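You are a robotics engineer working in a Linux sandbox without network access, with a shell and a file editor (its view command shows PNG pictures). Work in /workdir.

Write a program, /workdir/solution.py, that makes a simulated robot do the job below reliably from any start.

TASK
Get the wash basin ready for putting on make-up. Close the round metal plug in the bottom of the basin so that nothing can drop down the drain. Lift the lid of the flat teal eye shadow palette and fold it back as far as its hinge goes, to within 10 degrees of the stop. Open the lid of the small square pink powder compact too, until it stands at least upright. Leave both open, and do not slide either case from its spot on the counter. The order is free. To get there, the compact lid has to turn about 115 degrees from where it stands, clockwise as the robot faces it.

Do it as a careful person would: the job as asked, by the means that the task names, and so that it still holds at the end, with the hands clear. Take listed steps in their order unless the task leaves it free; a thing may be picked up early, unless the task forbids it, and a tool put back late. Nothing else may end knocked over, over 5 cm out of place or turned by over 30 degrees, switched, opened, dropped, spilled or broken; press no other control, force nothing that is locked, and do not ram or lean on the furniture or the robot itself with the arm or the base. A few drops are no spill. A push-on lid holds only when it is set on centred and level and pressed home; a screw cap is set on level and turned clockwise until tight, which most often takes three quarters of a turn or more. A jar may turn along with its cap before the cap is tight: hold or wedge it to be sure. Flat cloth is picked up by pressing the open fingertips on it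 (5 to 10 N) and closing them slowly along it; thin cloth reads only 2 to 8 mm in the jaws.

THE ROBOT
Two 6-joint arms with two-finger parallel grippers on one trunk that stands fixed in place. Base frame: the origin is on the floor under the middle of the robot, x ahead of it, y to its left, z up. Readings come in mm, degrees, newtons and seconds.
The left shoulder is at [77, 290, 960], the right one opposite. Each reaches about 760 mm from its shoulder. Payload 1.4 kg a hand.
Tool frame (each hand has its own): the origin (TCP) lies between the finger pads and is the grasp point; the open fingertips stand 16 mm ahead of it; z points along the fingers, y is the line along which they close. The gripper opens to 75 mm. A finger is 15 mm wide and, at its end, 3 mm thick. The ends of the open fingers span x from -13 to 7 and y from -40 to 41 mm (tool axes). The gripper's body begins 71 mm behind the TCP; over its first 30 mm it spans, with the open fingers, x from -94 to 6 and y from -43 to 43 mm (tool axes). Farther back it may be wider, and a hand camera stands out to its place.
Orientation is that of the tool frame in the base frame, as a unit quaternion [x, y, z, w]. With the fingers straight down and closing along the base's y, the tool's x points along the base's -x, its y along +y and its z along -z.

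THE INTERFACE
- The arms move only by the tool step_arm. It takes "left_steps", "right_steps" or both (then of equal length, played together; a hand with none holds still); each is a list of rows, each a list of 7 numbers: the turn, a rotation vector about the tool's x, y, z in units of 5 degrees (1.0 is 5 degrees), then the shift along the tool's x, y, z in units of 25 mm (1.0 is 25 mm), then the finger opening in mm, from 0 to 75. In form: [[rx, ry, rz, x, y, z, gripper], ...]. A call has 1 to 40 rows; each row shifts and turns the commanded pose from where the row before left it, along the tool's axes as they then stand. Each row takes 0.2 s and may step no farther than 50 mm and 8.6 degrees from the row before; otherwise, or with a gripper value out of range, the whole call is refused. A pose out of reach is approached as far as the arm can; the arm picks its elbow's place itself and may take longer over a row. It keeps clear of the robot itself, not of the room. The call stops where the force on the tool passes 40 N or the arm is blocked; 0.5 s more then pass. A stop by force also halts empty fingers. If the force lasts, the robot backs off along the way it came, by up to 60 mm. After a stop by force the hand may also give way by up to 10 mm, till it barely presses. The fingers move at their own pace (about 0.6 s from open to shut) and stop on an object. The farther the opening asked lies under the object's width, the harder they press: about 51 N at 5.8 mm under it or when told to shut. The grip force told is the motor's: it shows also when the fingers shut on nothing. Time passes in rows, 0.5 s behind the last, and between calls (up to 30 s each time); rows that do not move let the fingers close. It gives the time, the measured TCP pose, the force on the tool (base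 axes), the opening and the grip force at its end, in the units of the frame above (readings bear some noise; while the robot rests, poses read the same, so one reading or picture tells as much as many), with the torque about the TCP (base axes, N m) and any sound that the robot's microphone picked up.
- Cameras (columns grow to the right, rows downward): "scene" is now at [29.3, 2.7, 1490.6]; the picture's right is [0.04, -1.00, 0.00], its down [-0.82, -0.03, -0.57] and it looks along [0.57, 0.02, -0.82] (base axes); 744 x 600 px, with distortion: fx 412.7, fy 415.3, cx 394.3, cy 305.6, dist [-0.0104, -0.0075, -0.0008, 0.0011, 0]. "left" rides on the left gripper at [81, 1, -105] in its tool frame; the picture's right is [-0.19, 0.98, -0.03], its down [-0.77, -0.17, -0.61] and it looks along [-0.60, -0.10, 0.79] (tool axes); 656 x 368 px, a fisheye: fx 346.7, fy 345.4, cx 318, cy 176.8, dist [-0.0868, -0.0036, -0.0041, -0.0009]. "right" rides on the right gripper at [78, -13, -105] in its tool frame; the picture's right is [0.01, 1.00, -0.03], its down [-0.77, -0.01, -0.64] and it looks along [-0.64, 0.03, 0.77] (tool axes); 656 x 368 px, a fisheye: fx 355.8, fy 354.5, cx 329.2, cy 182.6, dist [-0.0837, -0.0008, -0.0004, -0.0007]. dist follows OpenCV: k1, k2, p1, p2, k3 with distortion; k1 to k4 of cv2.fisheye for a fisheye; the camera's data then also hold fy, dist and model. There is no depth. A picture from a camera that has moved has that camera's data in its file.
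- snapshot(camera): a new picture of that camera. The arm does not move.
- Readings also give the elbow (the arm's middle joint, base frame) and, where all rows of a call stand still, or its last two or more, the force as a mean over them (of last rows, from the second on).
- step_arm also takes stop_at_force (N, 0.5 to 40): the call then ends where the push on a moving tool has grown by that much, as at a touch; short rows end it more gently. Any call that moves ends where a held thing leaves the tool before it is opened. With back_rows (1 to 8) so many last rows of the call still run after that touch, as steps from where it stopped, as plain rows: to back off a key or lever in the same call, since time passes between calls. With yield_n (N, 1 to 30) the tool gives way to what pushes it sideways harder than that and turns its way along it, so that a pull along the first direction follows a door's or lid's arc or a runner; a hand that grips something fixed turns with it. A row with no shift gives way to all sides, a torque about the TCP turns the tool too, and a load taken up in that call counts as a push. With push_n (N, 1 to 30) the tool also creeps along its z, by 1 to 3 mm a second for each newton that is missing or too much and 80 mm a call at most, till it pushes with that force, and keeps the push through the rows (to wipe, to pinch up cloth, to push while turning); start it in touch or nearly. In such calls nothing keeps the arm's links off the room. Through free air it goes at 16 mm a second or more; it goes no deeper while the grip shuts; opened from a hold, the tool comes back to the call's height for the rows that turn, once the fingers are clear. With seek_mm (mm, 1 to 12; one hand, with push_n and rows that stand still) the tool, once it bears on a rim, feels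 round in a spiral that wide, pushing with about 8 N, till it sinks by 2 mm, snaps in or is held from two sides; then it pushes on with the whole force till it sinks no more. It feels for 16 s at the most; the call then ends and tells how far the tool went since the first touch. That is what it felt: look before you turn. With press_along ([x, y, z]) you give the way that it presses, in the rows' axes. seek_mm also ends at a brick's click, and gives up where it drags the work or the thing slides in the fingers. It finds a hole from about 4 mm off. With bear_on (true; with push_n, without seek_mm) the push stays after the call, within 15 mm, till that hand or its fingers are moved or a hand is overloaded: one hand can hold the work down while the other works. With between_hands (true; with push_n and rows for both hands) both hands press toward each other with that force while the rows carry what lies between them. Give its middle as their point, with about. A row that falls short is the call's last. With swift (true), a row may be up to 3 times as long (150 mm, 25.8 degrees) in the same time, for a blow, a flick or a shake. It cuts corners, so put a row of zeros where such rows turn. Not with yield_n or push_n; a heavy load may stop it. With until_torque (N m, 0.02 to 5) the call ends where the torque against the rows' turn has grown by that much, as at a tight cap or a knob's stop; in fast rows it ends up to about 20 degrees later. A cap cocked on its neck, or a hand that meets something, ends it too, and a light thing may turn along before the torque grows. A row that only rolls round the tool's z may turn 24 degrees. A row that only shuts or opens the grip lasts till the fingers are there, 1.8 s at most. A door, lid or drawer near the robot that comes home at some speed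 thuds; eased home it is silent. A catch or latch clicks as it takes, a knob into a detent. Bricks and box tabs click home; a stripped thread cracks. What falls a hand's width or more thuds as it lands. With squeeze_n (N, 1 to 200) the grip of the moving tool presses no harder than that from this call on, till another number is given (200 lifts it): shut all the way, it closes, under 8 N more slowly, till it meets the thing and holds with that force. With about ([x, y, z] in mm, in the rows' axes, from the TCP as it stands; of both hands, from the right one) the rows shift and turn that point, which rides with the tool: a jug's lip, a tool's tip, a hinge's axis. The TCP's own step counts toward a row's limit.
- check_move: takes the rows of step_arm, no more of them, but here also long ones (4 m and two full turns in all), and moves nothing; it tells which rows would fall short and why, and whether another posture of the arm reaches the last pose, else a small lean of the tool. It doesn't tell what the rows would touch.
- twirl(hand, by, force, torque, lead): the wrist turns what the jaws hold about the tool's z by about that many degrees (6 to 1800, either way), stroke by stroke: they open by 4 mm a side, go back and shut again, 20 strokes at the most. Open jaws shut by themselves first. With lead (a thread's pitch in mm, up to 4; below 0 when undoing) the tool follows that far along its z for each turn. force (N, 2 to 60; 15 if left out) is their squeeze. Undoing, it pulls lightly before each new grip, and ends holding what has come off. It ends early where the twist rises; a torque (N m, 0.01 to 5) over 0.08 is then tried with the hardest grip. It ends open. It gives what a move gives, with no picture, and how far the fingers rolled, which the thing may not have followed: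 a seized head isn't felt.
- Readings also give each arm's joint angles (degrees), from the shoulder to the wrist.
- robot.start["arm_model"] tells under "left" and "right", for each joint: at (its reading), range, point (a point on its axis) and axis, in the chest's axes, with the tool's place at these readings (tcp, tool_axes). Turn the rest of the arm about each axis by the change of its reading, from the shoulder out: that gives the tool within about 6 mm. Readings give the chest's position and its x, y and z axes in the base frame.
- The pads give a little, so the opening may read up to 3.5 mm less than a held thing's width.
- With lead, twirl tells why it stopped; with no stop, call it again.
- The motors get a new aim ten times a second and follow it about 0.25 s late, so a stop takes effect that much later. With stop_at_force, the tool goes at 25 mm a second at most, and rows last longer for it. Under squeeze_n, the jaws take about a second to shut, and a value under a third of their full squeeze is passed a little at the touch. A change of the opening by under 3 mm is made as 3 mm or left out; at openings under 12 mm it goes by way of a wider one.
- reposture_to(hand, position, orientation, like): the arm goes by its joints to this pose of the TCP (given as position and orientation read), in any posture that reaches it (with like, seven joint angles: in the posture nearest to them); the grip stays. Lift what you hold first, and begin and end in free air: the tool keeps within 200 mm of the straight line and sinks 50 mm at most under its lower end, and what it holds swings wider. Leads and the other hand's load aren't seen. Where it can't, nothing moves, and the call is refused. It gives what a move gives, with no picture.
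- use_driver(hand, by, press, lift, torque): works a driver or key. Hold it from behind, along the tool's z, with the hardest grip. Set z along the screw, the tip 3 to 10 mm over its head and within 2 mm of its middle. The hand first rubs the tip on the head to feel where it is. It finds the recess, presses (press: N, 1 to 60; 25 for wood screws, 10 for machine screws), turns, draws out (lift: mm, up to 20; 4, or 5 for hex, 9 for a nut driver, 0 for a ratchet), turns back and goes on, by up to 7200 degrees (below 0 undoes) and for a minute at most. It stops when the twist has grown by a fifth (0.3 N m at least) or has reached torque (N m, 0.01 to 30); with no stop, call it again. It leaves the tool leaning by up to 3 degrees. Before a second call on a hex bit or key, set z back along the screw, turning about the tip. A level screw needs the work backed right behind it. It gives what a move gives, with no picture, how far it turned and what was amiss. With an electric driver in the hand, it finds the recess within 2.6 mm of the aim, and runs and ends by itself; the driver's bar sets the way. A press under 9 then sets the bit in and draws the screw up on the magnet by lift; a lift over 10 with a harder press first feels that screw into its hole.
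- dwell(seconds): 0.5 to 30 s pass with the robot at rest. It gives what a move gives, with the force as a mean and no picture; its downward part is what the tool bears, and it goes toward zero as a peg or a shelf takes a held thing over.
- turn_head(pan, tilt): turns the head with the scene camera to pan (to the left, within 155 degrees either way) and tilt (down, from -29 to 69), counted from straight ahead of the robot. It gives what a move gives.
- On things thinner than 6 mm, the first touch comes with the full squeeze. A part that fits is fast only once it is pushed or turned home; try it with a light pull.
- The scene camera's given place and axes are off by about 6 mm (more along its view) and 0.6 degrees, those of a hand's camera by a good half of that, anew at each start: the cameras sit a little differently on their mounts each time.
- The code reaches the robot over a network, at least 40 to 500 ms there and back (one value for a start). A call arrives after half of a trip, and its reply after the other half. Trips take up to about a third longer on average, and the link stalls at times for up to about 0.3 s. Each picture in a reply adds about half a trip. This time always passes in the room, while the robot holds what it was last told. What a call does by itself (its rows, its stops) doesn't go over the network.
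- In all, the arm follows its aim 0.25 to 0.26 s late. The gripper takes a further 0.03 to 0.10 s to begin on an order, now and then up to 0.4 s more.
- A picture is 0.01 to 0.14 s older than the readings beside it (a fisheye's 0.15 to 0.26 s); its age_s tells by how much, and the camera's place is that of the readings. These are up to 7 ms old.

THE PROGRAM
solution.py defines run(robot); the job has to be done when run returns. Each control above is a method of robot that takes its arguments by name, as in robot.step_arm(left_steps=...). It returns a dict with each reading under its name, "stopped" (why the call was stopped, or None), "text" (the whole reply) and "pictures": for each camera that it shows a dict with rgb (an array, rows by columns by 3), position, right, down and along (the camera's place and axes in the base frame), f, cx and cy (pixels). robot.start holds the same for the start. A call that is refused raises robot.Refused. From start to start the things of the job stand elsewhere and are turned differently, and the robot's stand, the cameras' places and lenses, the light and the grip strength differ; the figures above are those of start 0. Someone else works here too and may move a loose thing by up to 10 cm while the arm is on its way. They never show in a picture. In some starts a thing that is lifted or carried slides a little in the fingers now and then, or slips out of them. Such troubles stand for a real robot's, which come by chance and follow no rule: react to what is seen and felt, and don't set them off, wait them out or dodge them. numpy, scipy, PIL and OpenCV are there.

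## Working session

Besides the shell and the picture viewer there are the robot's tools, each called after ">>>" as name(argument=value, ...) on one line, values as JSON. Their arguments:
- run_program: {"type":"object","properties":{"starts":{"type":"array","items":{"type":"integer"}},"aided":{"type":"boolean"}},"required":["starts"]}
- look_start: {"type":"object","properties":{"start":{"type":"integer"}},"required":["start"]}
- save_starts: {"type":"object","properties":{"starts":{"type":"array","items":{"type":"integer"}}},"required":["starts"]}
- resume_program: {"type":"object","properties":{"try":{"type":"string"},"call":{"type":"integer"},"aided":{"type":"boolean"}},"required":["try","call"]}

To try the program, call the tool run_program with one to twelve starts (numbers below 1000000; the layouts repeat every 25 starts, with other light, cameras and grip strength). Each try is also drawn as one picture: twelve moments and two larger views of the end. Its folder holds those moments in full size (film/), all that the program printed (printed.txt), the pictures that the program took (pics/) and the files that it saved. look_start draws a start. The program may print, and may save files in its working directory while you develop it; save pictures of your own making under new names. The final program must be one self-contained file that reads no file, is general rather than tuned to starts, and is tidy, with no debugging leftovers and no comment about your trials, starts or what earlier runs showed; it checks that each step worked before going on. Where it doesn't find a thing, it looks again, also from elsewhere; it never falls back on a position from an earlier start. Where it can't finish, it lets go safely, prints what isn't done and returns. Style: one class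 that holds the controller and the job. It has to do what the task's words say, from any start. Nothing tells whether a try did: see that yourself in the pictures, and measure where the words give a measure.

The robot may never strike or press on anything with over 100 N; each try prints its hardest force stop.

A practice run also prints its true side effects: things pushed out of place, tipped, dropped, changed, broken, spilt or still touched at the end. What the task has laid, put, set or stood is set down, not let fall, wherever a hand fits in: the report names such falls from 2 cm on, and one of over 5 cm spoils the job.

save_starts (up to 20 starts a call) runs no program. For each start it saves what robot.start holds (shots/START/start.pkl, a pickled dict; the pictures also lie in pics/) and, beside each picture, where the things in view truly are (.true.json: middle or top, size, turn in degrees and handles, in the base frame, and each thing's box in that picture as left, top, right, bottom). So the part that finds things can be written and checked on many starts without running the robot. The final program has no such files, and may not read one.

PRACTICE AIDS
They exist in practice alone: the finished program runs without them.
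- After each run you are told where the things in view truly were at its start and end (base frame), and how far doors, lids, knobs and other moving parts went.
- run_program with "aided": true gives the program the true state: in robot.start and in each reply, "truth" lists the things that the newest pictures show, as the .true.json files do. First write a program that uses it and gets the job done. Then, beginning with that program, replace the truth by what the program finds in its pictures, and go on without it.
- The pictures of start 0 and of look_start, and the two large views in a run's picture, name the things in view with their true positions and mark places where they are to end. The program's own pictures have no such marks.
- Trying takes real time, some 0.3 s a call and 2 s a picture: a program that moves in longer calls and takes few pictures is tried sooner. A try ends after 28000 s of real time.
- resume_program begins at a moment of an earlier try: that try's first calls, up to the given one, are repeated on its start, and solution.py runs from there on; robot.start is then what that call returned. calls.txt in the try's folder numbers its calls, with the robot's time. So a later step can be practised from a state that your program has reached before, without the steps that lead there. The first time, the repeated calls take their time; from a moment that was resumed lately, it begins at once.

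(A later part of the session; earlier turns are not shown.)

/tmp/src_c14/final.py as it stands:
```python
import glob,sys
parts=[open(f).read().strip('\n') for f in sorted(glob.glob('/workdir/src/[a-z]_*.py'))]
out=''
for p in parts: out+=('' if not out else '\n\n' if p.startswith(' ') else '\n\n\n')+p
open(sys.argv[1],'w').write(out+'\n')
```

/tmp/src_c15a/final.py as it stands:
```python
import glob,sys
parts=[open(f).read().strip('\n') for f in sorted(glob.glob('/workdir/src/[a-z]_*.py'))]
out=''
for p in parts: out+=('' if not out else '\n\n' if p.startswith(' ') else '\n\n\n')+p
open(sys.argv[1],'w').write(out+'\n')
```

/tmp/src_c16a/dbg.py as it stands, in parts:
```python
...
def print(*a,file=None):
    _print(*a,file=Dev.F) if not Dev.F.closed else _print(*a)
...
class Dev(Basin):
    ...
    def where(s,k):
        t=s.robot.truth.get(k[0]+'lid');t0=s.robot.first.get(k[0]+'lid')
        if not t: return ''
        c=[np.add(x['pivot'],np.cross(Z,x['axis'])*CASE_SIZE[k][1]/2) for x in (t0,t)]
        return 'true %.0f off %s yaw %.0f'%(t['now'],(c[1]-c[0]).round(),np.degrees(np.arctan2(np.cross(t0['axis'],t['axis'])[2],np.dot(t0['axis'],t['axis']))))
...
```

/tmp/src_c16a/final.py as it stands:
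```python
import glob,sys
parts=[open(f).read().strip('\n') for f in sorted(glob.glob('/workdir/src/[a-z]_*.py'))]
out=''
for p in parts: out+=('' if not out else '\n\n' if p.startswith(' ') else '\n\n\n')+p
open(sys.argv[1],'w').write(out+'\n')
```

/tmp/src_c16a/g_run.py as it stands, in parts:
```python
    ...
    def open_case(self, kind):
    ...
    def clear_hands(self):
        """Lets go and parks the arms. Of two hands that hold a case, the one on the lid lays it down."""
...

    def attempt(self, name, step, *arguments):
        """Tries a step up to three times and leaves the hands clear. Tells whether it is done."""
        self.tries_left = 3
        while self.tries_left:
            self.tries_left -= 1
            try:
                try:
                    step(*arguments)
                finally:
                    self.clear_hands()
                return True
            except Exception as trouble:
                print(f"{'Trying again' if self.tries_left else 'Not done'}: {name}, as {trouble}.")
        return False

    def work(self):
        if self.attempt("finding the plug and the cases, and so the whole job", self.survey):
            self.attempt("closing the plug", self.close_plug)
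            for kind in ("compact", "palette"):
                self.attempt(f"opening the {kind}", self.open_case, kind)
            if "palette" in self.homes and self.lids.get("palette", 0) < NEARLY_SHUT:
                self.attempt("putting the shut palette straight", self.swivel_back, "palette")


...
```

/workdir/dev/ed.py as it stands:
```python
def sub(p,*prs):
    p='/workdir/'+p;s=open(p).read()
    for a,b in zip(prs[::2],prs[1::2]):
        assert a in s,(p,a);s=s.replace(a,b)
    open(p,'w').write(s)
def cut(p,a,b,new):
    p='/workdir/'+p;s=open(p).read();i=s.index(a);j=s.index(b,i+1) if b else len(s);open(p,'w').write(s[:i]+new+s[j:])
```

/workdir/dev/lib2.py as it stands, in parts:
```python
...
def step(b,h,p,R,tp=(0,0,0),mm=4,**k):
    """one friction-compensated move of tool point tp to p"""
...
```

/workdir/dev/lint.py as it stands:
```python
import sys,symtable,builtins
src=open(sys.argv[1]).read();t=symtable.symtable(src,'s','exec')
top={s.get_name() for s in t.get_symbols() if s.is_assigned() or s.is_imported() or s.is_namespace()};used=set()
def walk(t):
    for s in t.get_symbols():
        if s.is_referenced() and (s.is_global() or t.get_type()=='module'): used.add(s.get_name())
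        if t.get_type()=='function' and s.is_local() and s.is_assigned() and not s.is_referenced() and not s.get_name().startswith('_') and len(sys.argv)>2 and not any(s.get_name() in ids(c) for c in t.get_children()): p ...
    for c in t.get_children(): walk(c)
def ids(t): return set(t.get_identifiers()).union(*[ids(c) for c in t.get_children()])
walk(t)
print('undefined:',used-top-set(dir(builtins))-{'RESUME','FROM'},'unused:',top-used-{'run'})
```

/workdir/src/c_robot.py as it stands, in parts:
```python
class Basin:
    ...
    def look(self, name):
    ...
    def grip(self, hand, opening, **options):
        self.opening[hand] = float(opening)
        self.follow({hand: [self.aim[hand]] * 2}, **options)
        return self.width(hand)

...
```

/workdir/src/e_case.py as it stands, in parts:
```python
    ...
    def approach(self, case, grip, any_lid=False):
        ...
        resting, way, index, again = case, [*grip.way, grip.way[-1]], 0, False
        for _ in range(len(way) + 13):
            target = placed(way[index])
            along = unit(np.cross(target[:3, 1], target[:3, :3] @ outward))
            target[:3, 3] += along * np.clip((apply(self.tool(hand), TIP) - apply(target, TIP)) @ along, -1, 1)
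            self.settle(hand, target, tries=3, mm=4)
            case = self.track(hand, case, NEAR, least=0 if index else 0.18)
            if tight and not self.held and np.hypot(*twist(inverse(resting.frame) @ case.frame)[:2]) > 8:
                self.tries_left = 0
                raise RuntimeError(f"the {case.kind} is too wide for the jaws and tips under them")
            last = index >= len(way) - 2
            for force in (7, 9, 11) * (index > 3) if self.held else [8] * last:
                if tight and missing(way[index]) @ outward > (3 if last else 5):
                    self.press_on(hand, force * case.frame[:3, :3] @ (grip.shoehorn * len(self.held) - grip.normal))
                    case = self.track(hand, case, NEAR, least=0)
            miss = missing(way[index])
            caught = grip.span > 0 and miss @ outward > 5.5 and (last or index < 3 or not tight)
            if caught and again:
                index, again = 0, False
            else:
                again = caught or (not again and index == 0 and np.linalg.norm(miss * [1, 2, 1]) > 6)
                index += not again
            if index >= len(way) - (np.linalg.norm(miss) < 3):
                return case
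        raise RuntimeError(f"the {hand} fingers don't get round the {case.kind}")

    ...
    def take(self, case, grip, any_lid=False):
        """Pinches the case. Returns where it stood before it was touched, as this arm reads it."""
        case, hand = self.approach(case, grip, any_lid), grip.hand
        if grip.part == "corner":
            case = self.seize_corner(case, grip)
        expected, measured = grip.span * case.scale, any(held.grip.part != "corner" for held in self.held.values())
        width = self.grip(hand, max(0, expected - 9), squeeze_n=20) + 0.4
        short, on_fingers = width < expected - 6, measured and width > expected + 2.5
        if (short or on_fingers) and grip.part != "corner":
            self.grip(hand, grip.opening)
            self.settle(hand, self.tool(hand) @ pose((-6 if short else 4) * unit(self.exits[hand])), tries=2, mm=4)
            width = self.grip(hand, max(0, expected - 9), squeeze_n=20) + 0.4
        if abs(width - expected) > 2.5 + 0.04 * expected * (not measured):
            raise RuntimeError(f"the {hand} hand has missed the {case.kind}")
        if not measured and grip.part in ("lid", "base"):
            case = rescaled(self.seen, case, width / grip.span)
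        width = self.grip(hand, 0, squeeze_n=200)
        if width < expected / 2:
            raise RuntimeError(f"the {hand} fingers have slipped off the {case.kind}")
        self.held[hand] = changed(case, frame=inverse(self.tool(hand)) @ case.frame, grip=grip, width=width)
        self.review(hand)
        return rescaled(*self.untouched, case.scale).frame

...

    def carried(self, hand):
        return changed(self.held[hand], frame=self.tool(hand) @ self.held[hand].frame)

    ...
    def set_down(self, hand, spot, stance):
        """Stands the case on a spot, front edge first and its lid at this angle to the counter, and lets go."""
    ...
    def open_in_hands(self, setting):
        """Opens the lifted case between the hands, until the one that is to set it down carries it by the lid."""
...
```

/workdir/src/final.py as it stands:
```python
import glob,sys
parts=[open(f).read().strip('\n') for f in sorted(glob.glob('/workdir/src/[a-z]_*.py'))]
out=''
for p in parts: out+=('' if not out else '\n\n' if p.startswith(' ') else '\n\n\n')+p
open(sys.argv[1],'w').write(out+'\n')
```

>>> resume_program(try="107_start223", call=54, aided=true)

```text
start 223: the program ran to its end; ended at 825 s after 414 calls; force stops 0; side effects: palette tipped; palette was pushed out of place; palette/lid is still touched; picture: runs/110_start223/film.png
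truly, at the start (base frame, mm): basin stopper middle [700.0, 42.0, 709.0], slid to 14.0 (shut 0.0, open 14.0); compact lid middle [638.0, 289.0, 824.0], turned to -0.0 degrees (shut 0.0, open 115.0); compact lid middle [705.0, -204.0, 821.0], turned to -0.0 degrees (shut 0.0, open 115.0); bathroom light switch middle [456.0, 392.0, 1211.0], turned to 50.0 degrees (shut 0.0, open 50.0); fan switch middle [508.0, 388.0, 1201.0], turned to -0.0 degrees (shut 0.0, open 50.0); tip-out tray middle [501.0, 97.0, 673.0], turned to -0.0 degrees (shut 0.0, open 40.0); eye shadow palette middle [638.0, 289.0, 814.0], turned -72.0 degrees; powder compact middle [705.0, -204.0, 812.0], turned -18.0 degrees
truly, at the end (base frame, mm): basin stopper middle [700.0, 42.0, 709.0], slid to 14.0 (shut 0.0, open 14.0); compact lid middle [342.0, 182.0, 1329.0], turned to 74.8 degrees (shut 0.0, open 115.0); compact lid middle [705.0, -204.0, 821.0], turned to -0.0 degrees (shut 0.0, open 115.0); eye shadow palette middle [346.0, 140.0, 1295.0], turned 145.0 degrees; bathroom light switch middle [456.0, 392.0, 1211.0], turned to 50.0 degrees (shut 0.0, open 50.0); fan switch middle [508.0, 388.0, 1201.0], turned to -0.0 degrees (shut 0.0, open 50.0)
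truly, parts that move: basin stopper slides from 0 (shut) to 14 (open) mm: 14 at the start, 14 to 14 on the way, 14 at the end; compact lid turns from 0 (shut) to 115 (open) degrees: -0 at the start, -0 to -0 on the way, -0 at the end; compact lid turns from 0 (shut) to 115 (open) degrees: -0 at the start, -0 to -0 on the way, -0 at the end; bathroom light switch turns from 0 (shut) to 50 (open) degrees: 50 at the start, 50 to 50 on the way, 50 at the end; fan switch turns from 0 (shut) to 50 (open) degrees: -0 at the start, -0 to -0 on the way, -0 at the end; tip-out tray turns from 0 (shut) to 40 (open) degrees: -0 at the start, -0 to -0 on the way, -0 at the end; hot basin tap turns from 0 (shut) to 120 (open) degrees: 0 at the start, 0 to 0 on the way, 0 at the end; drain lift rod slides from 0 (shut) to 20 (open) mm: -0 at the start, -0 to -0 on the way, -0 at the end
```

```bash
cd /workdir && dev/tr 110 all | cut -c1-110 | head -110
```

```text
== runs/110_start223 468 824.8 s step_arm
MARK up0 0 78.4
SETTING (0, 10, 1) 53 -19
TAKE palette right [18.  -0.3  5.9] [-55.9   0.   82.9] score 4.0
4 r sup 0.63 k1.080 L0 [ 94.5 -20.2 -66.7] y [ 2 57 -8] 75.0 -0.0
7 r sup 0.69 k1.080 L0 [ 67.2  -6.6 -39.3] y [  0  56 -11] 75.0 -0.0
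9 r sup 0.70 k1.080 L0 [ 40.  -11.6 -32.4] y [  0  56 -11] 75.0 -0.0
11 r sup 0.61 k1.080 L0 [ 17.2  -6.2 -21.8] y [  0  56 -10] 75.0 -0.0
13 r sup 0.62 k1.080 L0 [17.8 -6.8 -1.6] y [  0  56 -12] 75.0 -0.0
17 r sup 0.67 k1.080 L0 [18.1 -1.5 -0.4] y [  0  56 -11] 75.0 -0.0
21 r sup 0.68 k1.080 L0 [15.  -0.7 -2.3] y [ 0 57 -5] 75.0 -0.0
25 r sup 0.67 k1.080 L0 [14.8 -0.4 -4.2] y [ 0 57 -2] 75.0 -0.0
27 r sup 0.67 k1.080 L0 [16.5 -0.6 -3.8] y [ 1 57 -3] 75.0 -0.0
29 r sup 0.67 k1.080 L0 [18.4 -1.  -3.4] y [ 0 57 -3] 75.0 -0.0
31 r sup 0.69 k1.080 L0 [18.9 -1.3 -2.2] y [ 2 57 -5] 75.0 -0.0
35 r sup 0.68 k1.080 L0 [20.5 -0.4 -5.6] y [ 0 57  0] 75.0 -0.0
37 r sup 0.68 k1.080 L0 [21.6  3.  -2.9] y [ 2 57  3] 75.0 -0.0
41 r sup 0.68 k1.080 L0 [19.4  2.8 -4.2] y [-1 57  2] 75.0 -0.0
43 r sup 0.68 k1.080 L0 [18.8  3.  -3.3] y [-2 57  3] 75.0 -0.0
45 r sup 0.67 k1.080 L0 [18.7  3.2 -2.7] y [-2 57  4] 75.0 -0.0
47 r sup 0.68 k1.080 L0 [18.7  3.5 -2.2] y [-2 57  4] 75.0 -0.0
51 r sup 0.62 k1.080 L0 [19.7  3.  -6.6] y [-4 57  3] 75.0 -0.0
53 r sup 0.70 k1.080 L0 [19.2  3.4 -4.7] y [-3 57  2] 75.0 -0.0
55 r sup 0.68 k1.080 L0 [19.2  3.6 -3.9] y [-3 57  3] 75.0 -0.0
57 r sup 0.68 k1.080 L0 [19.3  3.7 -3.6] y [-2 57  3] 75.0 -0.0
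61 r sup 0.58 k1.080 L0 [ 26.9   0.6 -13.3] y [-5 57  4] 75.0 -0.0
63 r sup 0.57 k1.080 L0 [ 26.    1.  -11.5] y [-4 57  4] 75.0 -0.0
65 r sup 0.57 k1.080 L0 [23.5  2.  -9.2] y [-4 57  4] 75.0 -0.0
67 r sup 0.68 k1.080 L0 [19.8  3.9 -4.6] y [-2 57  4] 75.0 -0.0
71 r sup 0.62 k1.080 L0 [ 22.2   1.3 -15.8] y [  0  56 -12] 75.0 -0.0
75 r sup 0.62 k1.080 L0 [ 21.7   1.2 -16. ] y [ -1  56 -12] 74.8 -0.0
79 r sup 0.60 k1.080 L0 [ 20.7   1.5 -14.3] y [ -1  56 -10] 74.8 -0.0
83 r sup 0.64 k1.080 L0 [ 21.9   2.6 -13.3] y [ 0 57 -8] 74.5 -0.0
87 r sup 0.71 k1.080 L0 [ 20.3   1.2 -15.4] y [  0  55 -15] 74.5 -0.0
91 r sup 0.64 k1.080 L0 [ 23.2  -1.5 -17.6] y [  1  55 -14] 74.5 -0.0
95 r sup 0.63 k1.080 L0 [ 22.8  -0.1 -14.4] y [  0  57 -10] 74.5 -0.0
99 r sup 0.64 k1.080 L0 [ 22.9   0.  -14.1] y [ 0 57 -9] 74.5 -0.0
103 r sup 0.61 k1.080 L0 [ 10.2 -11.8   6.6] y [  4  54 -19] 75.0 -0.0
107 r sup 0.58 k1.080 L0 [-12.4  -8.9   1. ] y [  9  56 -11] 75.0 -0.0
111 r sup 0.53 k1.080 L0 [-4.8 -6.   2.4] y [  7  56 -10] 75.0 -0.0
115 r sup 0.62 k1.080 L0 [18.  -8.3  8.2] y [ -1  53 -21] 75.0 -0.0
119 r sup 0.63 k1.080 L0 [14.8 -7.5 -1.1] y [ 2 57 -6] 74.8 -0.0
Trying again, as the right fingers don't get round the palette.
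TAKE palette right [18.  -0.3  5.9] [-55.9   0.   82.9] score 14.0
125 r sup 0.82 k1.080 L0 [ 81.2 -29.1 -65.5] y [ 7 56 -7] 75.0 -0.0
128 r sup 0.67 k1.080 L0 [ 79.4  -6.9 -48.9] y [ -1  56 -10] 75.0 -0.0
131 r sup 0.72 k1.080 L0 [ 40.1 -11.7 -26.5] y [  1  56 -12] 75.0 -0.0
134 r sup 0.55 k1.080 L0 [ 19.3  -6.7 -20. ] y [  0  56 -12] 75.0 -0.0
138 r sup 0.63 k1.080 L0 [18.7 -6.1 -3.4] y [  0  56 -10] 75.0 -0.0
141 r sup 0.66 k1.080 L0 [19.  -1.5 -2.4] y [  1  56 -10] 75.0 -0.0
145 r sup 0.68 k1.080 L0 [19.1 -0.5 -2.2] y [-1 57 -4] 75.0 -0.0
149 r sup 0.67 k1.080 L0 [18.7 -0.3 -3. ] y [-1 57 -3] 75.0 -0.0
151 r sup 0.65 k1.080 L0 [18.4  0.1  2.2] y [ 0 57 -3] 75.2 -0.0
153 r sup 0.64 k1.080 L0 [18.2  0.1  2.6] y [ 0 57 -2] 75.2 -0.0
155 r sup 0.64 k1.080 L0 [17.8  0.1  3.8] y [-1 57  0] 75.2 -0.0
158 r sup 0.63 k1.080 L0 [17.7  0.   3.9] y [-1 57  0] 75.2 -0.0
161 r sup 0.63 k1.077 L0 [17.3 -0.   4. ] y [-1 57  0] 74.3 -0.0
164 r sup 0.68 k1.077 L0 [17.4 -0.   4. ] y [-1 57  0] 74.3 0.0
167 r sup 0.84 k1.077 L0 [17.1 -0.2  3.7] y [-1 57  1] 74.3 0.0
TAKE palette left [34.  -0.2 14.6] [-55.9   0.  -82.9] score 4.0
169 l sup 1.00 k1.077 L0 [ 5.5 -7.2 76.1] y [-2 56 10] 74.8 0.0
174 l sup 1.00 k1.077 L0 [ 8.4 -9.8 67.7] y [ 0 56 11] 75.0 0.0
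176 l sup 0.99 k1.077 L0 [ 19.9 -13.6  54.3] y [ 0 56 11] 75.0 0.0
178 l sup 0.99 k1.077 L0 [33.  -6.8 39.9] y [ 0 56 11] 75.0 0.0
181 l sup 0.88 k1.077 L0 [32.5 -8.2 21.8] y [ 0 56 11] 75.0 0.0
185 l sup 0.97 k1.077 L0 [33.5 -2.2 21.1] y [ 0 56 12] 75.0 0.0
189 l sup 0.93 k1.077 L0 [33.7 -0.9 22.5] y [ 0 57  5] 75.0 -0.0
193 l sup 0.90 k1.077 L0 [34.1 -0.8 22.2] y [ 0 57  5] 75.0 -0.0
197 l sup 0.88 k1.077 L0 [34.1 -0.4 24.1] y [ 0 57  2] 75.0 -0.0
199 l sup 0.91 k1.077 L0 [33.8 -0.7 23.2] y [ 0 57  3] 74.8 -0.0
203 l sup 0.93 k1.077 L0 [33.6 -0.5 24.8] y [ 0 57  1] 75.0 -0.0
205 l sup 0.93 k1.077 L0 [33.1 -0.2 23.5] y [ 1 57  2] 75.0 -0.0
207 l sup 0.91 k1.077 L0 [32.9 -0.4 22.7] y [ 1 57  3] 75.0 -0.0
209 l sup 0.91 k1.077 L0 [32.7 -0.5 21.6] y [ 1 57  5] 75.0 -0.0
213 l sup 0.99 k1.077 L0 [32.4  2.3 23.4] y [-1 57 -5] 75.0 -0.0
215 l sup 0.98 k1.077 L0 [33.   2.5 22.8] y [ 0 57 -6] 75.0 -0.0
217 l sup 0.98 k1.077 L0 [33.1  2.8 22.3] y [ 0 57 -7] 75.0 -0.0
219 l sup 0.98 k1.077 L0 [33.2  3.  22. ] y [ 1 57 -7] 75.0 -0.0
223 l sup 0.98 k1.077 L0 [31.8  2.  23.7] y [ 0 57 -4] 75.0 -0.0
225 l sup 0.89 k1.077 L0 [32.8  2.5 22.8] y [ 2 57 -6] 75.0 -0.0
227 l sup 0.94 k1.077 L0 [32.7  2.6 22.9] y [ 2 57 -6] 75.0 -0.0
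229 l sup 0.99 k1.077 L0 [33.   2.7 22.1] y [ 2 57 -7] 75.0 -0.0
233 l sup 0.89 k1.077 L0 [18.  -5.1 17.6] y [ 1 56 13] 75.0 -0.0
237 l sup 0.72 k1.077 L0 [29.4 -3.9 26.7] y [ 0 56 10] 75.0 0.0
241 l sup 0.91 k1.077 L0 [23.5 -8.9 28.3] y [-2 56 13] 75.0 0.0
245 l sup 0.85 k1.077 L0 [32.4 -8.8 20.4] y [ 0 56 11] 75.0 0.0
249 l sup 0.97 k1.077 L0 [34.  -1.9 22.2] y [ 0 56 10] 75.0 0.0
253 l sup 0.91 k1.077 L0 [31.  -1.5 20.3] y [-1 57  8] 75.0 -0.0
257 l sup 0.91 k1.077 L0 [30.6 -0.7 23.1] y [ 0 57  3] 75.0 -0.0
259 l sup 0.93 k1.077 L0 [30.6 -1.  21.7] y [ 1 57  5] 75.0 -0.0
263 l sup 0.91 k1.077 L0 [31.5 -0.1 24.6] y [ 0 57  0] 74.8 -0.0
265 l sup 0.91 k1.077 L0 [30.9 -0.2 23.5] y [ 1 57  2] 75.0 -0.0
269 l sup 0.90 k1.077 L0 [30.6  0.8 22.5] y [-1 57 -6] 75.0 -0.0
273 l sup 0.88 k1.077 L0 [31.7  0.6 24.8] y [ 0 57 -1] 75.0 -0.0
275 l sup 0.82 k1.077 L0 [32.   0.9 24.5] y [ 1 57 -2] 75.0 -0.0
277 l sup 0.83 k1.077 L0 [32.1  1.2 23.9] y [ 2 57 -4] 75.0 -0.0
279 l sup 0.81 k1.077 L0 [32.3  1.5 23. ] y [ 2 57 -5] 75.0 -0.0
283 l sup 0.89 k1.077 L0 [29.3  0.4 25.2] y [ 0 57 -1] 75.0 0.0
285 l sup 0.83 k1.077 L0 [29.7  0.7 24.8] y [ 1 57 -3] 75.0 0.0
287 l sup 0.82 k1.077 L0 [29.9  0.9 23.6] y [ 1 57 -4] 75.0 -0.0
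288 TEXT right hand out of reach, approached as far as the arm can: row 7 (row 7: joint 4 at its end (1 is at 
289 l sup 0.85 k1.077 L0 [29.7  1.1 23.4] y [ 1 57 -5] 75.0 -0.0
293 l sup 0.99 k1.077 L0 [30.3 -1.9 34.6] y [ 2 55 15] 75.0 -0.0
297 l sup 0.96 k1.077 L0 [29.7 -1.1 33.4] y [ 2 56 13] 75.0 -0.0
Trying again, as the left fingers don't get round the palette.
300 r sup 0.49 k1.077 L0 [15.7  1.8  8.4] y [ 2 57 -1] 74.3 -0.0
303 r sup 0.67 k1.077 L0 [17.1 -0.   4.1] y [ 0 57  1] 74.3 0.0
TAKE palette left [34.  -0.2 14.6] [-55.9   0.  -82.9] score 14.0
305 l sup 1.00 k1.077 L0 [ 13.2 -11.2  76.4] y [-2 56 11] 75.0 0.0
307 l sup 0.98 k1.077 L0 [  3.1 -15.3  70.4] y [ 0 56 10] 75.0 0.0
```

```bash
cd /workdir && dev/tr 110 all | cut -c1-130 | sed -n '111,190p'
```

```text
309 l sup 0.97 k1.077 L0 [ 20.5 -13.7  53.6] y [ 0 56 12] 75.0 0.0
311 l sup 0.95 k1.077 L0 [33.1 -7.8 39.5] y [ 0 56 10] 75.0 0.0
314 l sup 0.82 k1.077 L0 [34.  -8.7 21.6] y [ 0 56 10] 75.0 0.0
316 l sup 0.94 k1.077 L0 [34.4 -1.8 22.1] y [ 0 56 10] 75.0 0.0
320 l sup 0.96 k1.077 L0 [33.5 -1.4 20.7] y [-1 57  8] 75.0 -0.0
324 l sup 0.90 k1.077 L0 [33.6 -0.4 23. ] y [ 0 57  3] 75.0 -0.0
326 l sup 0.93 k1.077 L0 [34.  -0.8 21.8] y [ 0 57  5] 75.0 -0.0
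330 l sup 0.94 k1.077 L0 [33.8 -0.3 23.6] y [ 0 57  2] 75.0 -0.0
334 l sup 0.94 k1.077 L0 [34.  -0.3 24. ] y [ 0 57  1] 75.0 -0.0
336 l sup 0.94 k1.077 L0 [33.6 -0.4 22.8] y [ 0 57  3] 75.0 -0.0
338 l sup 0.94 k1.077 L0 [33.1 -0.5 22.3] y [ 1 57  4] 75.0 -0.0
342 l sup 0.93 k1.077 L0 [34.4  0.1 25.4] y [ 0 57 -2] 75.0 -0.0
344 l sup 0.84 k1.077 L0 [30.2 16.9 22.8] y [ 3 57 -5] 75.0 -0.0
346 l sup 0.67 k1.077 L0 [30.  24.4 23.4] y [ 4 57 -5] 75.0 -0.0
348 l sup 0.67 k1.077 L0 [29.2 28.7 23.8] y [ 5 57 -5] 75.0 -0.0
352 l sup 0.80 k1.077 L0 [27.7 24.  27.7] y [ 6 57  2] 74.5 -0.0
354 l sup 0.84 k1.077 L0 [28.6 24.1 26.5] y [ 7 57  0] 74.8 -0.0
356 l sup 0.79 k1.077 L0 [29.1 24.3 25.5] y [ 7 57 -1] 74.8 -0.0
358 l sup 0.82 k1.077 L0 [29.4 24.5 24.2] y [ 8 57 -3] 74.8 -0.0
362 l sup 0.80 k1.077 L0 [19.9  2.4 35. ] y [ 2 56 13] 74.5 0.0
366 l sup 0.68 k1.077 L0 [ 16.6 -22.7  17.8] y [-2 56 12] 75.0 -0.0
370 l sup 0.76 k1.077 L0 [33.2 -7.8 20. ] y [ 0 56 10] 75.0 0.0
373 l sup 0.93 k1.077 L0 [34.  -2.7 22. ] y [ 0 56 11] 75.0 0.0
377 l sup 0.94 k1.077 L0 [33.6 -0.9 22. ] y [ 0 57  5] 75.0 -0.0
379 l sup 0.94 k1.077 L0 [34.  -0.7 22.2] y [ 0 57  4] 75.0 -0.0
383 l sup 0.96 k1.077 L0 [34.1 -0.4 23.4] y [ 0 57  1] 75.0 -0.0
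387 l sup 0.94 k1.077 L0 [33.9 -0.2 23.7] y [ 0 57  0] 75.0 -0.0
389 l sup 0.93 k1.077 L0 [33.4 -0.4 22.6] y [ 1 57  3] 75.0 -0.0
391 l sup 0.89 k1.077 L0 [33.1 -0.5 22. ] y [ 1 57  4] 75.0 -0.0
395 l sup 0.84 k1.077 L0 [32.7  0.1 20.4] y [ 0 57 -2] 75.0 -0.0
397 l sup 0.86 k1.077 L0 [32.6  0.2 18.4] y [ 0 57 -3] 75.2 -0.0
399 l sup 0.89 k1.077 L0 [32.5  0.2 16.1] y [ 0 57 -3] 75.2 0.0
402 l sup 0.86 k1.077 L0 [32.6  0.1 15.7] y [ 0 57 -3] 74.5 -0.0
408 r sup 0.36 k1.077 L61 [16.6  0.2  3.2] y [ 0 57  1] 74.3 62.7
409 TEXT stopped in row 13 (right hand): the held thing left the tool; the commanded pose is now the measured one
Not done: palette, as the palette has slipped from a hand.
```

```bash
cd /workdir && cp -r src /tmp/src_c16b && cp /tmp/src_c16a/*.py src/ && python - <<'P'
exec(open('dev/ed.py').read())
sub('src/e_case.py','''        width = self.grip(hand, 0, squeeze_n=200)
''','''        width = self.grip(hand, 0, squeeze_n=200)
        if width < expected / 2:
            raise RuntimeError(f"the {hand} fingers have slipped off the {case.kind}")
''','''                self.tries_left = 0
                raise RuntimeError(f"the {case.kind} is too wide for the jaws and tips under them")
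''','''                raise ValueError(f"the {case.kind} is too wide for the jaws and tips under them")
''','''            if caught and again:
''','''            if caught and again and tight and index > 2 and self.by_corner():
                raise ValueError(f"the {case.kind} is too wide for the jaws")
            if caught and again:
''','''expected, measured = grip.span * case.scale, any(held.grip.part != "corner" for held in self.held.values())''',
'''expected, measured = grip.span * case.scale, bool(self.held) and not self.by_corner()''',
'''    def carried(self, hand):''','''    def by_corner(self):
        return any(held.grip.part == "corner" for held in self.held.values())

    def carried(self, hand):''')
cut('src/g_run.py','    def attempt(','    def work(','''    def attempt(self, name, step, *arguments):
        """Tries a step up to three times, unless a ValueError shows it to be hopeless, and leaves the hands clear."""
        self.tries_left = 3
        while self.tries_left:
            self.tries_left -= 1
            try:
                try:
                    step(*arguments)
                finally:
                    self.clear_hands()
                return True
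            except Exception as trouble:
                self.tries_left *= not isinstance(trouble, ValueError)
                print(f"{'Trying again' if self.tries_left else 'Not done'}: {name}, as {trouble}.")
        return False

''')
P
grep -n "tries_left" src/[a-z]_*.py; for d in runs/10[235]_start118 runs/103_start43; do echo $d; sed -n '/MARK palette/,$p' $d/track.txt | sed -n '/^SETTING/,$p' | cut -c1-80 | sed -n 7,18p; done
```

```text
src/c_robot.py:20:        self.tries_left = 0
src/g_run.py:106:            if self.tries_left and self.best_grip(case.frame, corners, [self.nearer_hand(case)]).score > -40:
src/g_run.py:200:        self.tries_left = 3
src/g_run.py:201:        while self.tries_left:
src/g_run.py:202:            self.tries_left -= 1
src/g_run.py:210:                self.tries_left *= not isinstance(trouble, ValueError)
src/g_run.py:211:                print(f"{'Trying again' if self.tries_left else 'Not done'}: {name}, as {trouble}.")
runs/102_start118
95 r sup 0.92 k1.056 L0 [-13.3  -7.4 -35.1] y [  0  56 -12] 75.0 -0.0
99 r sup 0.93 k1.056 L0 [-15.2  -8.1 -29.4] y [  0  56 -13] 74.8 -0.0
101 r sup 0.90 k1.056 L0 [-15.1  -8.  -27.3] y [  0  56 -11] 75.0 -0.0
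105 r sup 0.92 k1.056 L0 [-14.3  -6.4 -19.7] y [  0  56 -12] 74.8 -0.0
109 r sup 0.92 k1.056 L0 [-14.6  -7.8 -31.5] y [  1  55 -15] 74.8 -0.0
113 r sup 0.89 k1.056 L0 [-14.8  -8.  -27.2] y [  0  55 -16] 74.7 -0.0
117 r sup 0.93 k1.056 L0 [-15.1  -8.6 -27.3] y [  0  56 -12] 74.8 -0.0
121 r sup 0.92 k1.056 L0 [-14.6  -7.2 -20.9] y [  1  56 -12] 74.8 -0.0
125 r sup 0.93 k1.056 L0 [-14.6  -7.6 -27. ] y [  1  56 -14] 74.7 -0.0
126 TEXT right hand out of reach, approached as far as the arm can: row 4 (row 4
Trying again, as the right arm is in something's way.
129 l sup 0.48 k1.056 L0 [ 66.  -21.5  10.3] y [ 0  0 57] 18.1 -0.0
runs/103_start118
70 r sup 0.86 k1.056 L0 [-44.2  -8.3 -30.7] y [  0  56 -11] 75.0 -0.0
74 r sup 0.79 k1.056 L0 [-17.6  -6.3 -21.6] y [  0  56 -11] 75.0 -0.0
76 r sup 0.70 k1.056 L0 [-18.7  -6.8  -2.5] y [  0  56 -12] 75.0 -0.0
79 r sup 0.65 k1.056 L0 [-18.2  -0.7  -4.1] y [  0  56 -11] 75.0 -0.0
83 r sup 0.66 k1.056 L0 [-20.4   0.3   1.9] y [-1 57 -6] 75.0 -0.0
87 r sup 0.62 k1.056 L0 [-20.    0.7   3.9] y [ 0 57 -3] 75.0 -0.0
91 r sup 0.58 k1.056 L0 [-20.7   1.1   1.9] y [ 0 57 -1] 75.0 -0.0
95 r sup 0.60 k1.056 L0 [-20.2   1.    1.1] y [ 0 57 -1] 75.0 -0.0
99 r sup 0.58 k1.056 L0 [-18.    1.1   5.4] y [ 0 57 -1] 75.0 -0.0
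102 r sup 0.58 k1.053 L0 [-17.4   0.3   5.8] y [-1 57 -1] 72.9 -0.0
105 r sup 0.59 k1.053 L0 [-17.5   0.3   5.8] y [ 0 57  0] 72.9 0.0
108 r sup 0.72 k1.053 L0 [-17.6   0.5   6.6] y [ 0 57  0] 72.9 -0.0
runs/105_start118
228 r sup 0.96 k1.056 L0 [-17.1  -8.4  -3.2] y [  0  56 -10] 75.0 -0.0
232 r sup 0.92 k1.056 L0 [-16.7  -0.5  -1.9] y [-1 57 -8] 75.0 -0.0
236 r sup 0.87 k1.056 L0 [-15.9  -0.4   0.3] y [ 0 57 -6] 75.0 -0.0
240 r sup 0.91 k1.056 L0 [-15.4  -0.3  -0.2] y [ 0 57 -5] 75.0 -0.0
244 r sup 0.91 k1.056 L0 [-15.   -0.3  -0.2] y [ 0 57 -4] 75.0 -0.0
246 r sup 0.88 k1.056 L0 [-15.9   0.2   4. ] y [ 0 57  0] 75.0 -0.0
248 r sup 0.84 k1.056 L0 [-16.8   0.4   5.4] y [ 0 57  1] 75.0 -0.0
251 r sup 0.89 k1.056 L0 [-17.   -0.3   5.5] y [-1 57  1] 73.2 -0.0
254 r sup 0.86 k1.056 L0 [-16.5  -0.6   4.8] y [-1 57  1] 73.2 0.0
257 r sup 0.82 k1.056 L0 [-16.8  -0.3   4.4] y [-1 57  1] 73.0 0.0
TAKE palette left [22.   0.5 14.2] [ 55.9   0.  -82.9] score 26.0
259 l sup 1.00 k1.056 L0 [-99.9 -25.9  94.2] y [ 6 56  8] 75.0 0.0
runs/103_start43
64 r sup 0.88 k1.074 L0 [-10.2  -8.8 -31.9] y [  0  56 -11] 75.0 -0.0
68 r sup 0.93 k1.074 L0 [-16.2  -7.7 -19.7] y [  0  56 -11] 75.0 -0.0
72 r sup 0.82 k1.074 L0 [-16.2 -10.6  -4.2] y [  0  56 -10] 75.0 -0.0
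76 r sup 0.97 k1.074 L0 [-16.8  -1.7  -3.1] y [-1 57 -9] 75.0 -0.0
80 r sup 0.78 k1.074 L0 [-17.4  -2.7  -1.1] y [ 1 57 -8] 75.0 -0.0
84 r sup 0.71 k1.074 L0 [-19.3  -0.6   5.9] y [ 0 57 -1] 75.0 -0.0
88 r sup 0.75 k1.074 L0 [-18.1  -0.9   5. ] y [ 0 57 -1] 75.0 -0.0
92 r sup 0.76 k1.074 L0 [-18.2  -1.    4.7] y [ 0 57 -2] 75.0 -0.0
96 r sup 0.79 k1.074 L0 [-18.2  -0.9   4.9] y [ 0 57 -2] 75.0 -0.0
99 r sup 0.76 k1.057 L0 [-18.4  -1.    8. ] y [ 0 57 -3] 73.4 -0.0
102 r sup 0.78 k1.057 L0 [-18.4  -1.1   7.8] y [ 0 57 -3] 73.4 -0.0
105 r sup 0.74 k1.057 L0 [-19.1   0.1  10.4] y [-1 57 -1] 73.4 -0.0
```

```bash
cd /workdir && cp /tmp/src_c16a/g_run.py src/ && python - <<'P'
exec(open('dev/ed.py').read())
sub('src/e_case.py','''raise ValueError(f"the {case.kind} is too wide for the jaws and tips under them")''','''self.give_up(f"the {case.kind} is too wide for the jaws and tips under them")''',
'''            if caught and again and tight and index > 2 and self.by_corner():
                raise ValueError(f"the {case.kind} is too wide for the jaws")
''','',
'''        raise RuntimeError(f"the {hand} fingers don't get round''','''        if tight and self.by_corner():  # more pushing would work the case out of the holder's pinch
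            self.give_up(f"the {case.kind} is too wide for the jaws")
        raise RuntimeError(f"the {hand} fingers don't get round''')
sub('src/g_run.py','    def attempt(','''    def give_up(self, reason):
        """Ends the present step without further tries."""
        self.tries_left = 0
        raise ValueError(reason)

    def attempt(''')
P
cat > dev/j13.py <<'P'
def job(b):
    setting,spot=b.args[:2]
    def go():
        b.open_in_hands(setting); b.set_down(setting.hand,spot,setting.lid); b.open_case("palette")
    b.attempt("palette",go)
    b.look("scene");print(b.where("palette"))
    b.attempt("putting the shut palette straight", b.swivel_back, "palette")
    b.look("scene");print(b.where("palette"))
P
src/mk j13 107_start223 up
```

```text
/workdir/runs/107_start223 call ['54']
undefined: set() unused: {'time', 'FROM'}
```

>>> resume_program(try="107_start223", call=54, aided=true)

```text
start 223: the program ran to its end; ended at 275 s after 119 calls; force stops 0; side effects: none; picture: runs/111_start223/film.png
truly, at the start (base frame, mm): basin stopper middle [700.0, 42.0, 709.0], slid to 14.0 (shut 0.0, open 14.0); compact lid middle [638.0, 289.0, 824.0], turned to -0.0 degrees (shut 0.0, open 115.0); compact lid middle [705.0, -204.0, 821.0], turned to -0.0 degrees (shut 0.0, open 115.0); bathroom light switch middle [456.0, 392.0, 1211.0], turned to 50.0 degrees (shut 0.0, open 50.0); fan switch middle [508.0, 388.0, 1201.0], turned to -0.0 degrees (shut 0.0, open 50.0); tip-out tray middle [501.0, 97.0, 673.0], turned to -0.0 degrees (shut 0.0, open 40.0); eye shadow palette middle [638.0, 289.0, 814.0], turned -72.0 degrees; powder compact middle [705.0, -204.0, 812.0], turned -18.0 degrees
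truly, at the end (base frame, mm): basin stopper middle [700.0, 42.0, 709.0], slid to 14.0 (shut 0.0, open 14.0); compact lid middle [653.0, 310.0, 824.0], turned to -0.0 degrees (shut 0.0, open 115.0); compact lid middle [705.0, -204.0, 821.0], turned to -0.0 degrees (shut 0.0, open 115.0); bathroom light switch middle [456.0, 392.0, 1211.0], turned to 50.0 degrees (shut 0.0, open 50.0); fan switch middle [508.0, 388.0, 1201.0], turned to -0.0 degrees (shut 0.0, open 50.0)
truly, parts that move: basin stopper slides from 0 (shut) to 14 (open) mm: 14 at the start, 14 to 14 on the way, 14 at the end; compact lid turns from 0 (shut) to 115 (open) degrees: -0 at the start, -0 to -0 on the way, -0 at the end; compact lid turns from 0 (shut) to 115 (open) degrees: -0 at the start, -0 to -0 on the way, -0 at the end; bathroom light switch turns from 0 (shut) to 50 (open) degrees: 50 at the start, 50 to 50 on the way, 50 at the end; fan switch turns from 0 (shut) to 50 (open) degrees: -0 at the start, -0 to -0 on the way, -0 at the end; tip-out tray turns from 0 (shut) to 40 (open) degrees: -0 at the start, -0 to -0 on the way, -0 at the end; hot basin tap turns from 0 (shut) to 120 (open) degrees: 0 at the start, 0 to 0 on the way, 0 at the end; drain lift rod slides from 0 (shut) to 20 (open) mm: -0 at the start, -0 to -0 on the way, -0 at the end
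```

```bash
cd /workdir && dev/tr 111 all | cut -c1-150 | tail -24
```

```text
39 r sup 0.62 k1.080 L0 [15.8  4.8 -3.2] y [ 1 57  3] 75.0 -0.0
43 r sup 0.64 k1.080 L0 [15.   4.5 -3.7] y [ 0 57  2] 75.0 -0.0
45 r sup 0.67 k1.080 L0 [14.9  4.6 -3.8] y [-1 57  2] 75.0 -0.0
49 r sup 0.45 k1.080 L0 [ 30.  -17.1  -3.7] y [ -4  56 -12] 75.0 -0.0
53 r sup 0.60 k1.080 L0 [ 9.4 -7.8  3. ] y [  4  55 -15] 75.0 -0.0
56 r sup 0.65 k1.080 L0 [15.5 -6.4 -0.3] y [  2  56 -13] 75.0 -0.0
60 r sup 0.63 k1.080 L0 [17.  -2.  -1.7] y [ -1  56 -11] 75.0 -0.0
64 r sup 0.66 k1.080 L0 [15.2 -0.8 -2. ] y [ 0 57 -5] 75.0 -0.0
68 r sup 0.66 k1.080 L0 [15.7 -0.6 -4.3] y [-1 57 -2] 75.0 -0.0
72 r sup 0.64 k1.080 L0 [15.6 -0.5 -5.6] y [-1 57  0] 75.0 -0.0
76 r sup 0.60 k1.080 L0 [14.7  1.1 -4.7] y [ 1 57  2] 75.0 -0.0
80 r sup 0.59 k1.080 L0 [13.7  1.1 -3.7] y [ 0 57  3] 75.0 -0.0
82 r sup 0.62 k1.080 L0 [13.7  1.3 -3.2] y [ 0 57  3] 75.0 -0.0
86 r sup 0.62 k1.080 L0 [13.4  1.3 -4. ] y [ 0 57  2] 75.0 -0.0
88 r sup 0.64 k1.080 L0 [13.7  1.2 -3.8] y [ 0 57  2] 75.0 -0.0
92 r sup 0.47 k1.080 L0 [ 28.2 -14.6  -0.5] y [ -2  55 -15] 75.0 -0.0
96 r sup 0.46 k1.080 L0 [ 23.7 -12.9  -2.6] y [ -1  56 -12] 75.0 -0.0
100 r sup 0.57 k1.080 L0 [15.1 -6.3 -0.1] y [  3  56 -12] 75.0 -0.0
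MARK down103 103 238.2
DOWN palette 0
Not done: palette, as the palette is too wide for the jaws.
true -0 off [ 24.  31. -57.] yaw 2
114 l sup 0.72 k1.080 L0 [-63.5   3.1  54.8] y [ 10  51 -23] 74.8 -0.0
true -0 off [ 24.  31. -57.] yaw 2
```

```bash
cd /workdir && cp -r src /tmp/src_c16c && python src/final.py /workdir/solution.py && python dev/lint.py solution.py; awk 'length>120' solution.py; wc -l solution.py; grep -n "open(\|truth\|pickle\|print(" solution.py; python -c "import solution"; ls runs | sed 's/.*start//' | sort -nu | tr '\n' ' '; echo; ls shots | sort -n | tr '\n' ' '
```

```text
undefined: set() unused: set()
1704 solution.py
1418:                print(f"Trying again, as {trouble}.")
1691:                print(f"{'Trying again' if self.tries_left else 'Not done'}: {name}, as {trouble}.")
0 1 2 3 4 5 6 7 8 9 10 11 12 13 14 15 16 17 18 19 20 21 22 23 24 28 30 37 41 42 43 44 46 47 48 49 50 51 52 54 56 73 100 101 102 103 104 105 106 107 108 109 110 111 112 113 114 115 116 117 118 119 120 121 122 123 124 129 130 139 148 200 203 204 205 208 210 213 216 219 222 223 224 230 
0 1 2 3 4 5 6 7 8 9 10 11 12 13 14 15 16 17 18 19 20 21 22 23 24 29 43 73 98 
```

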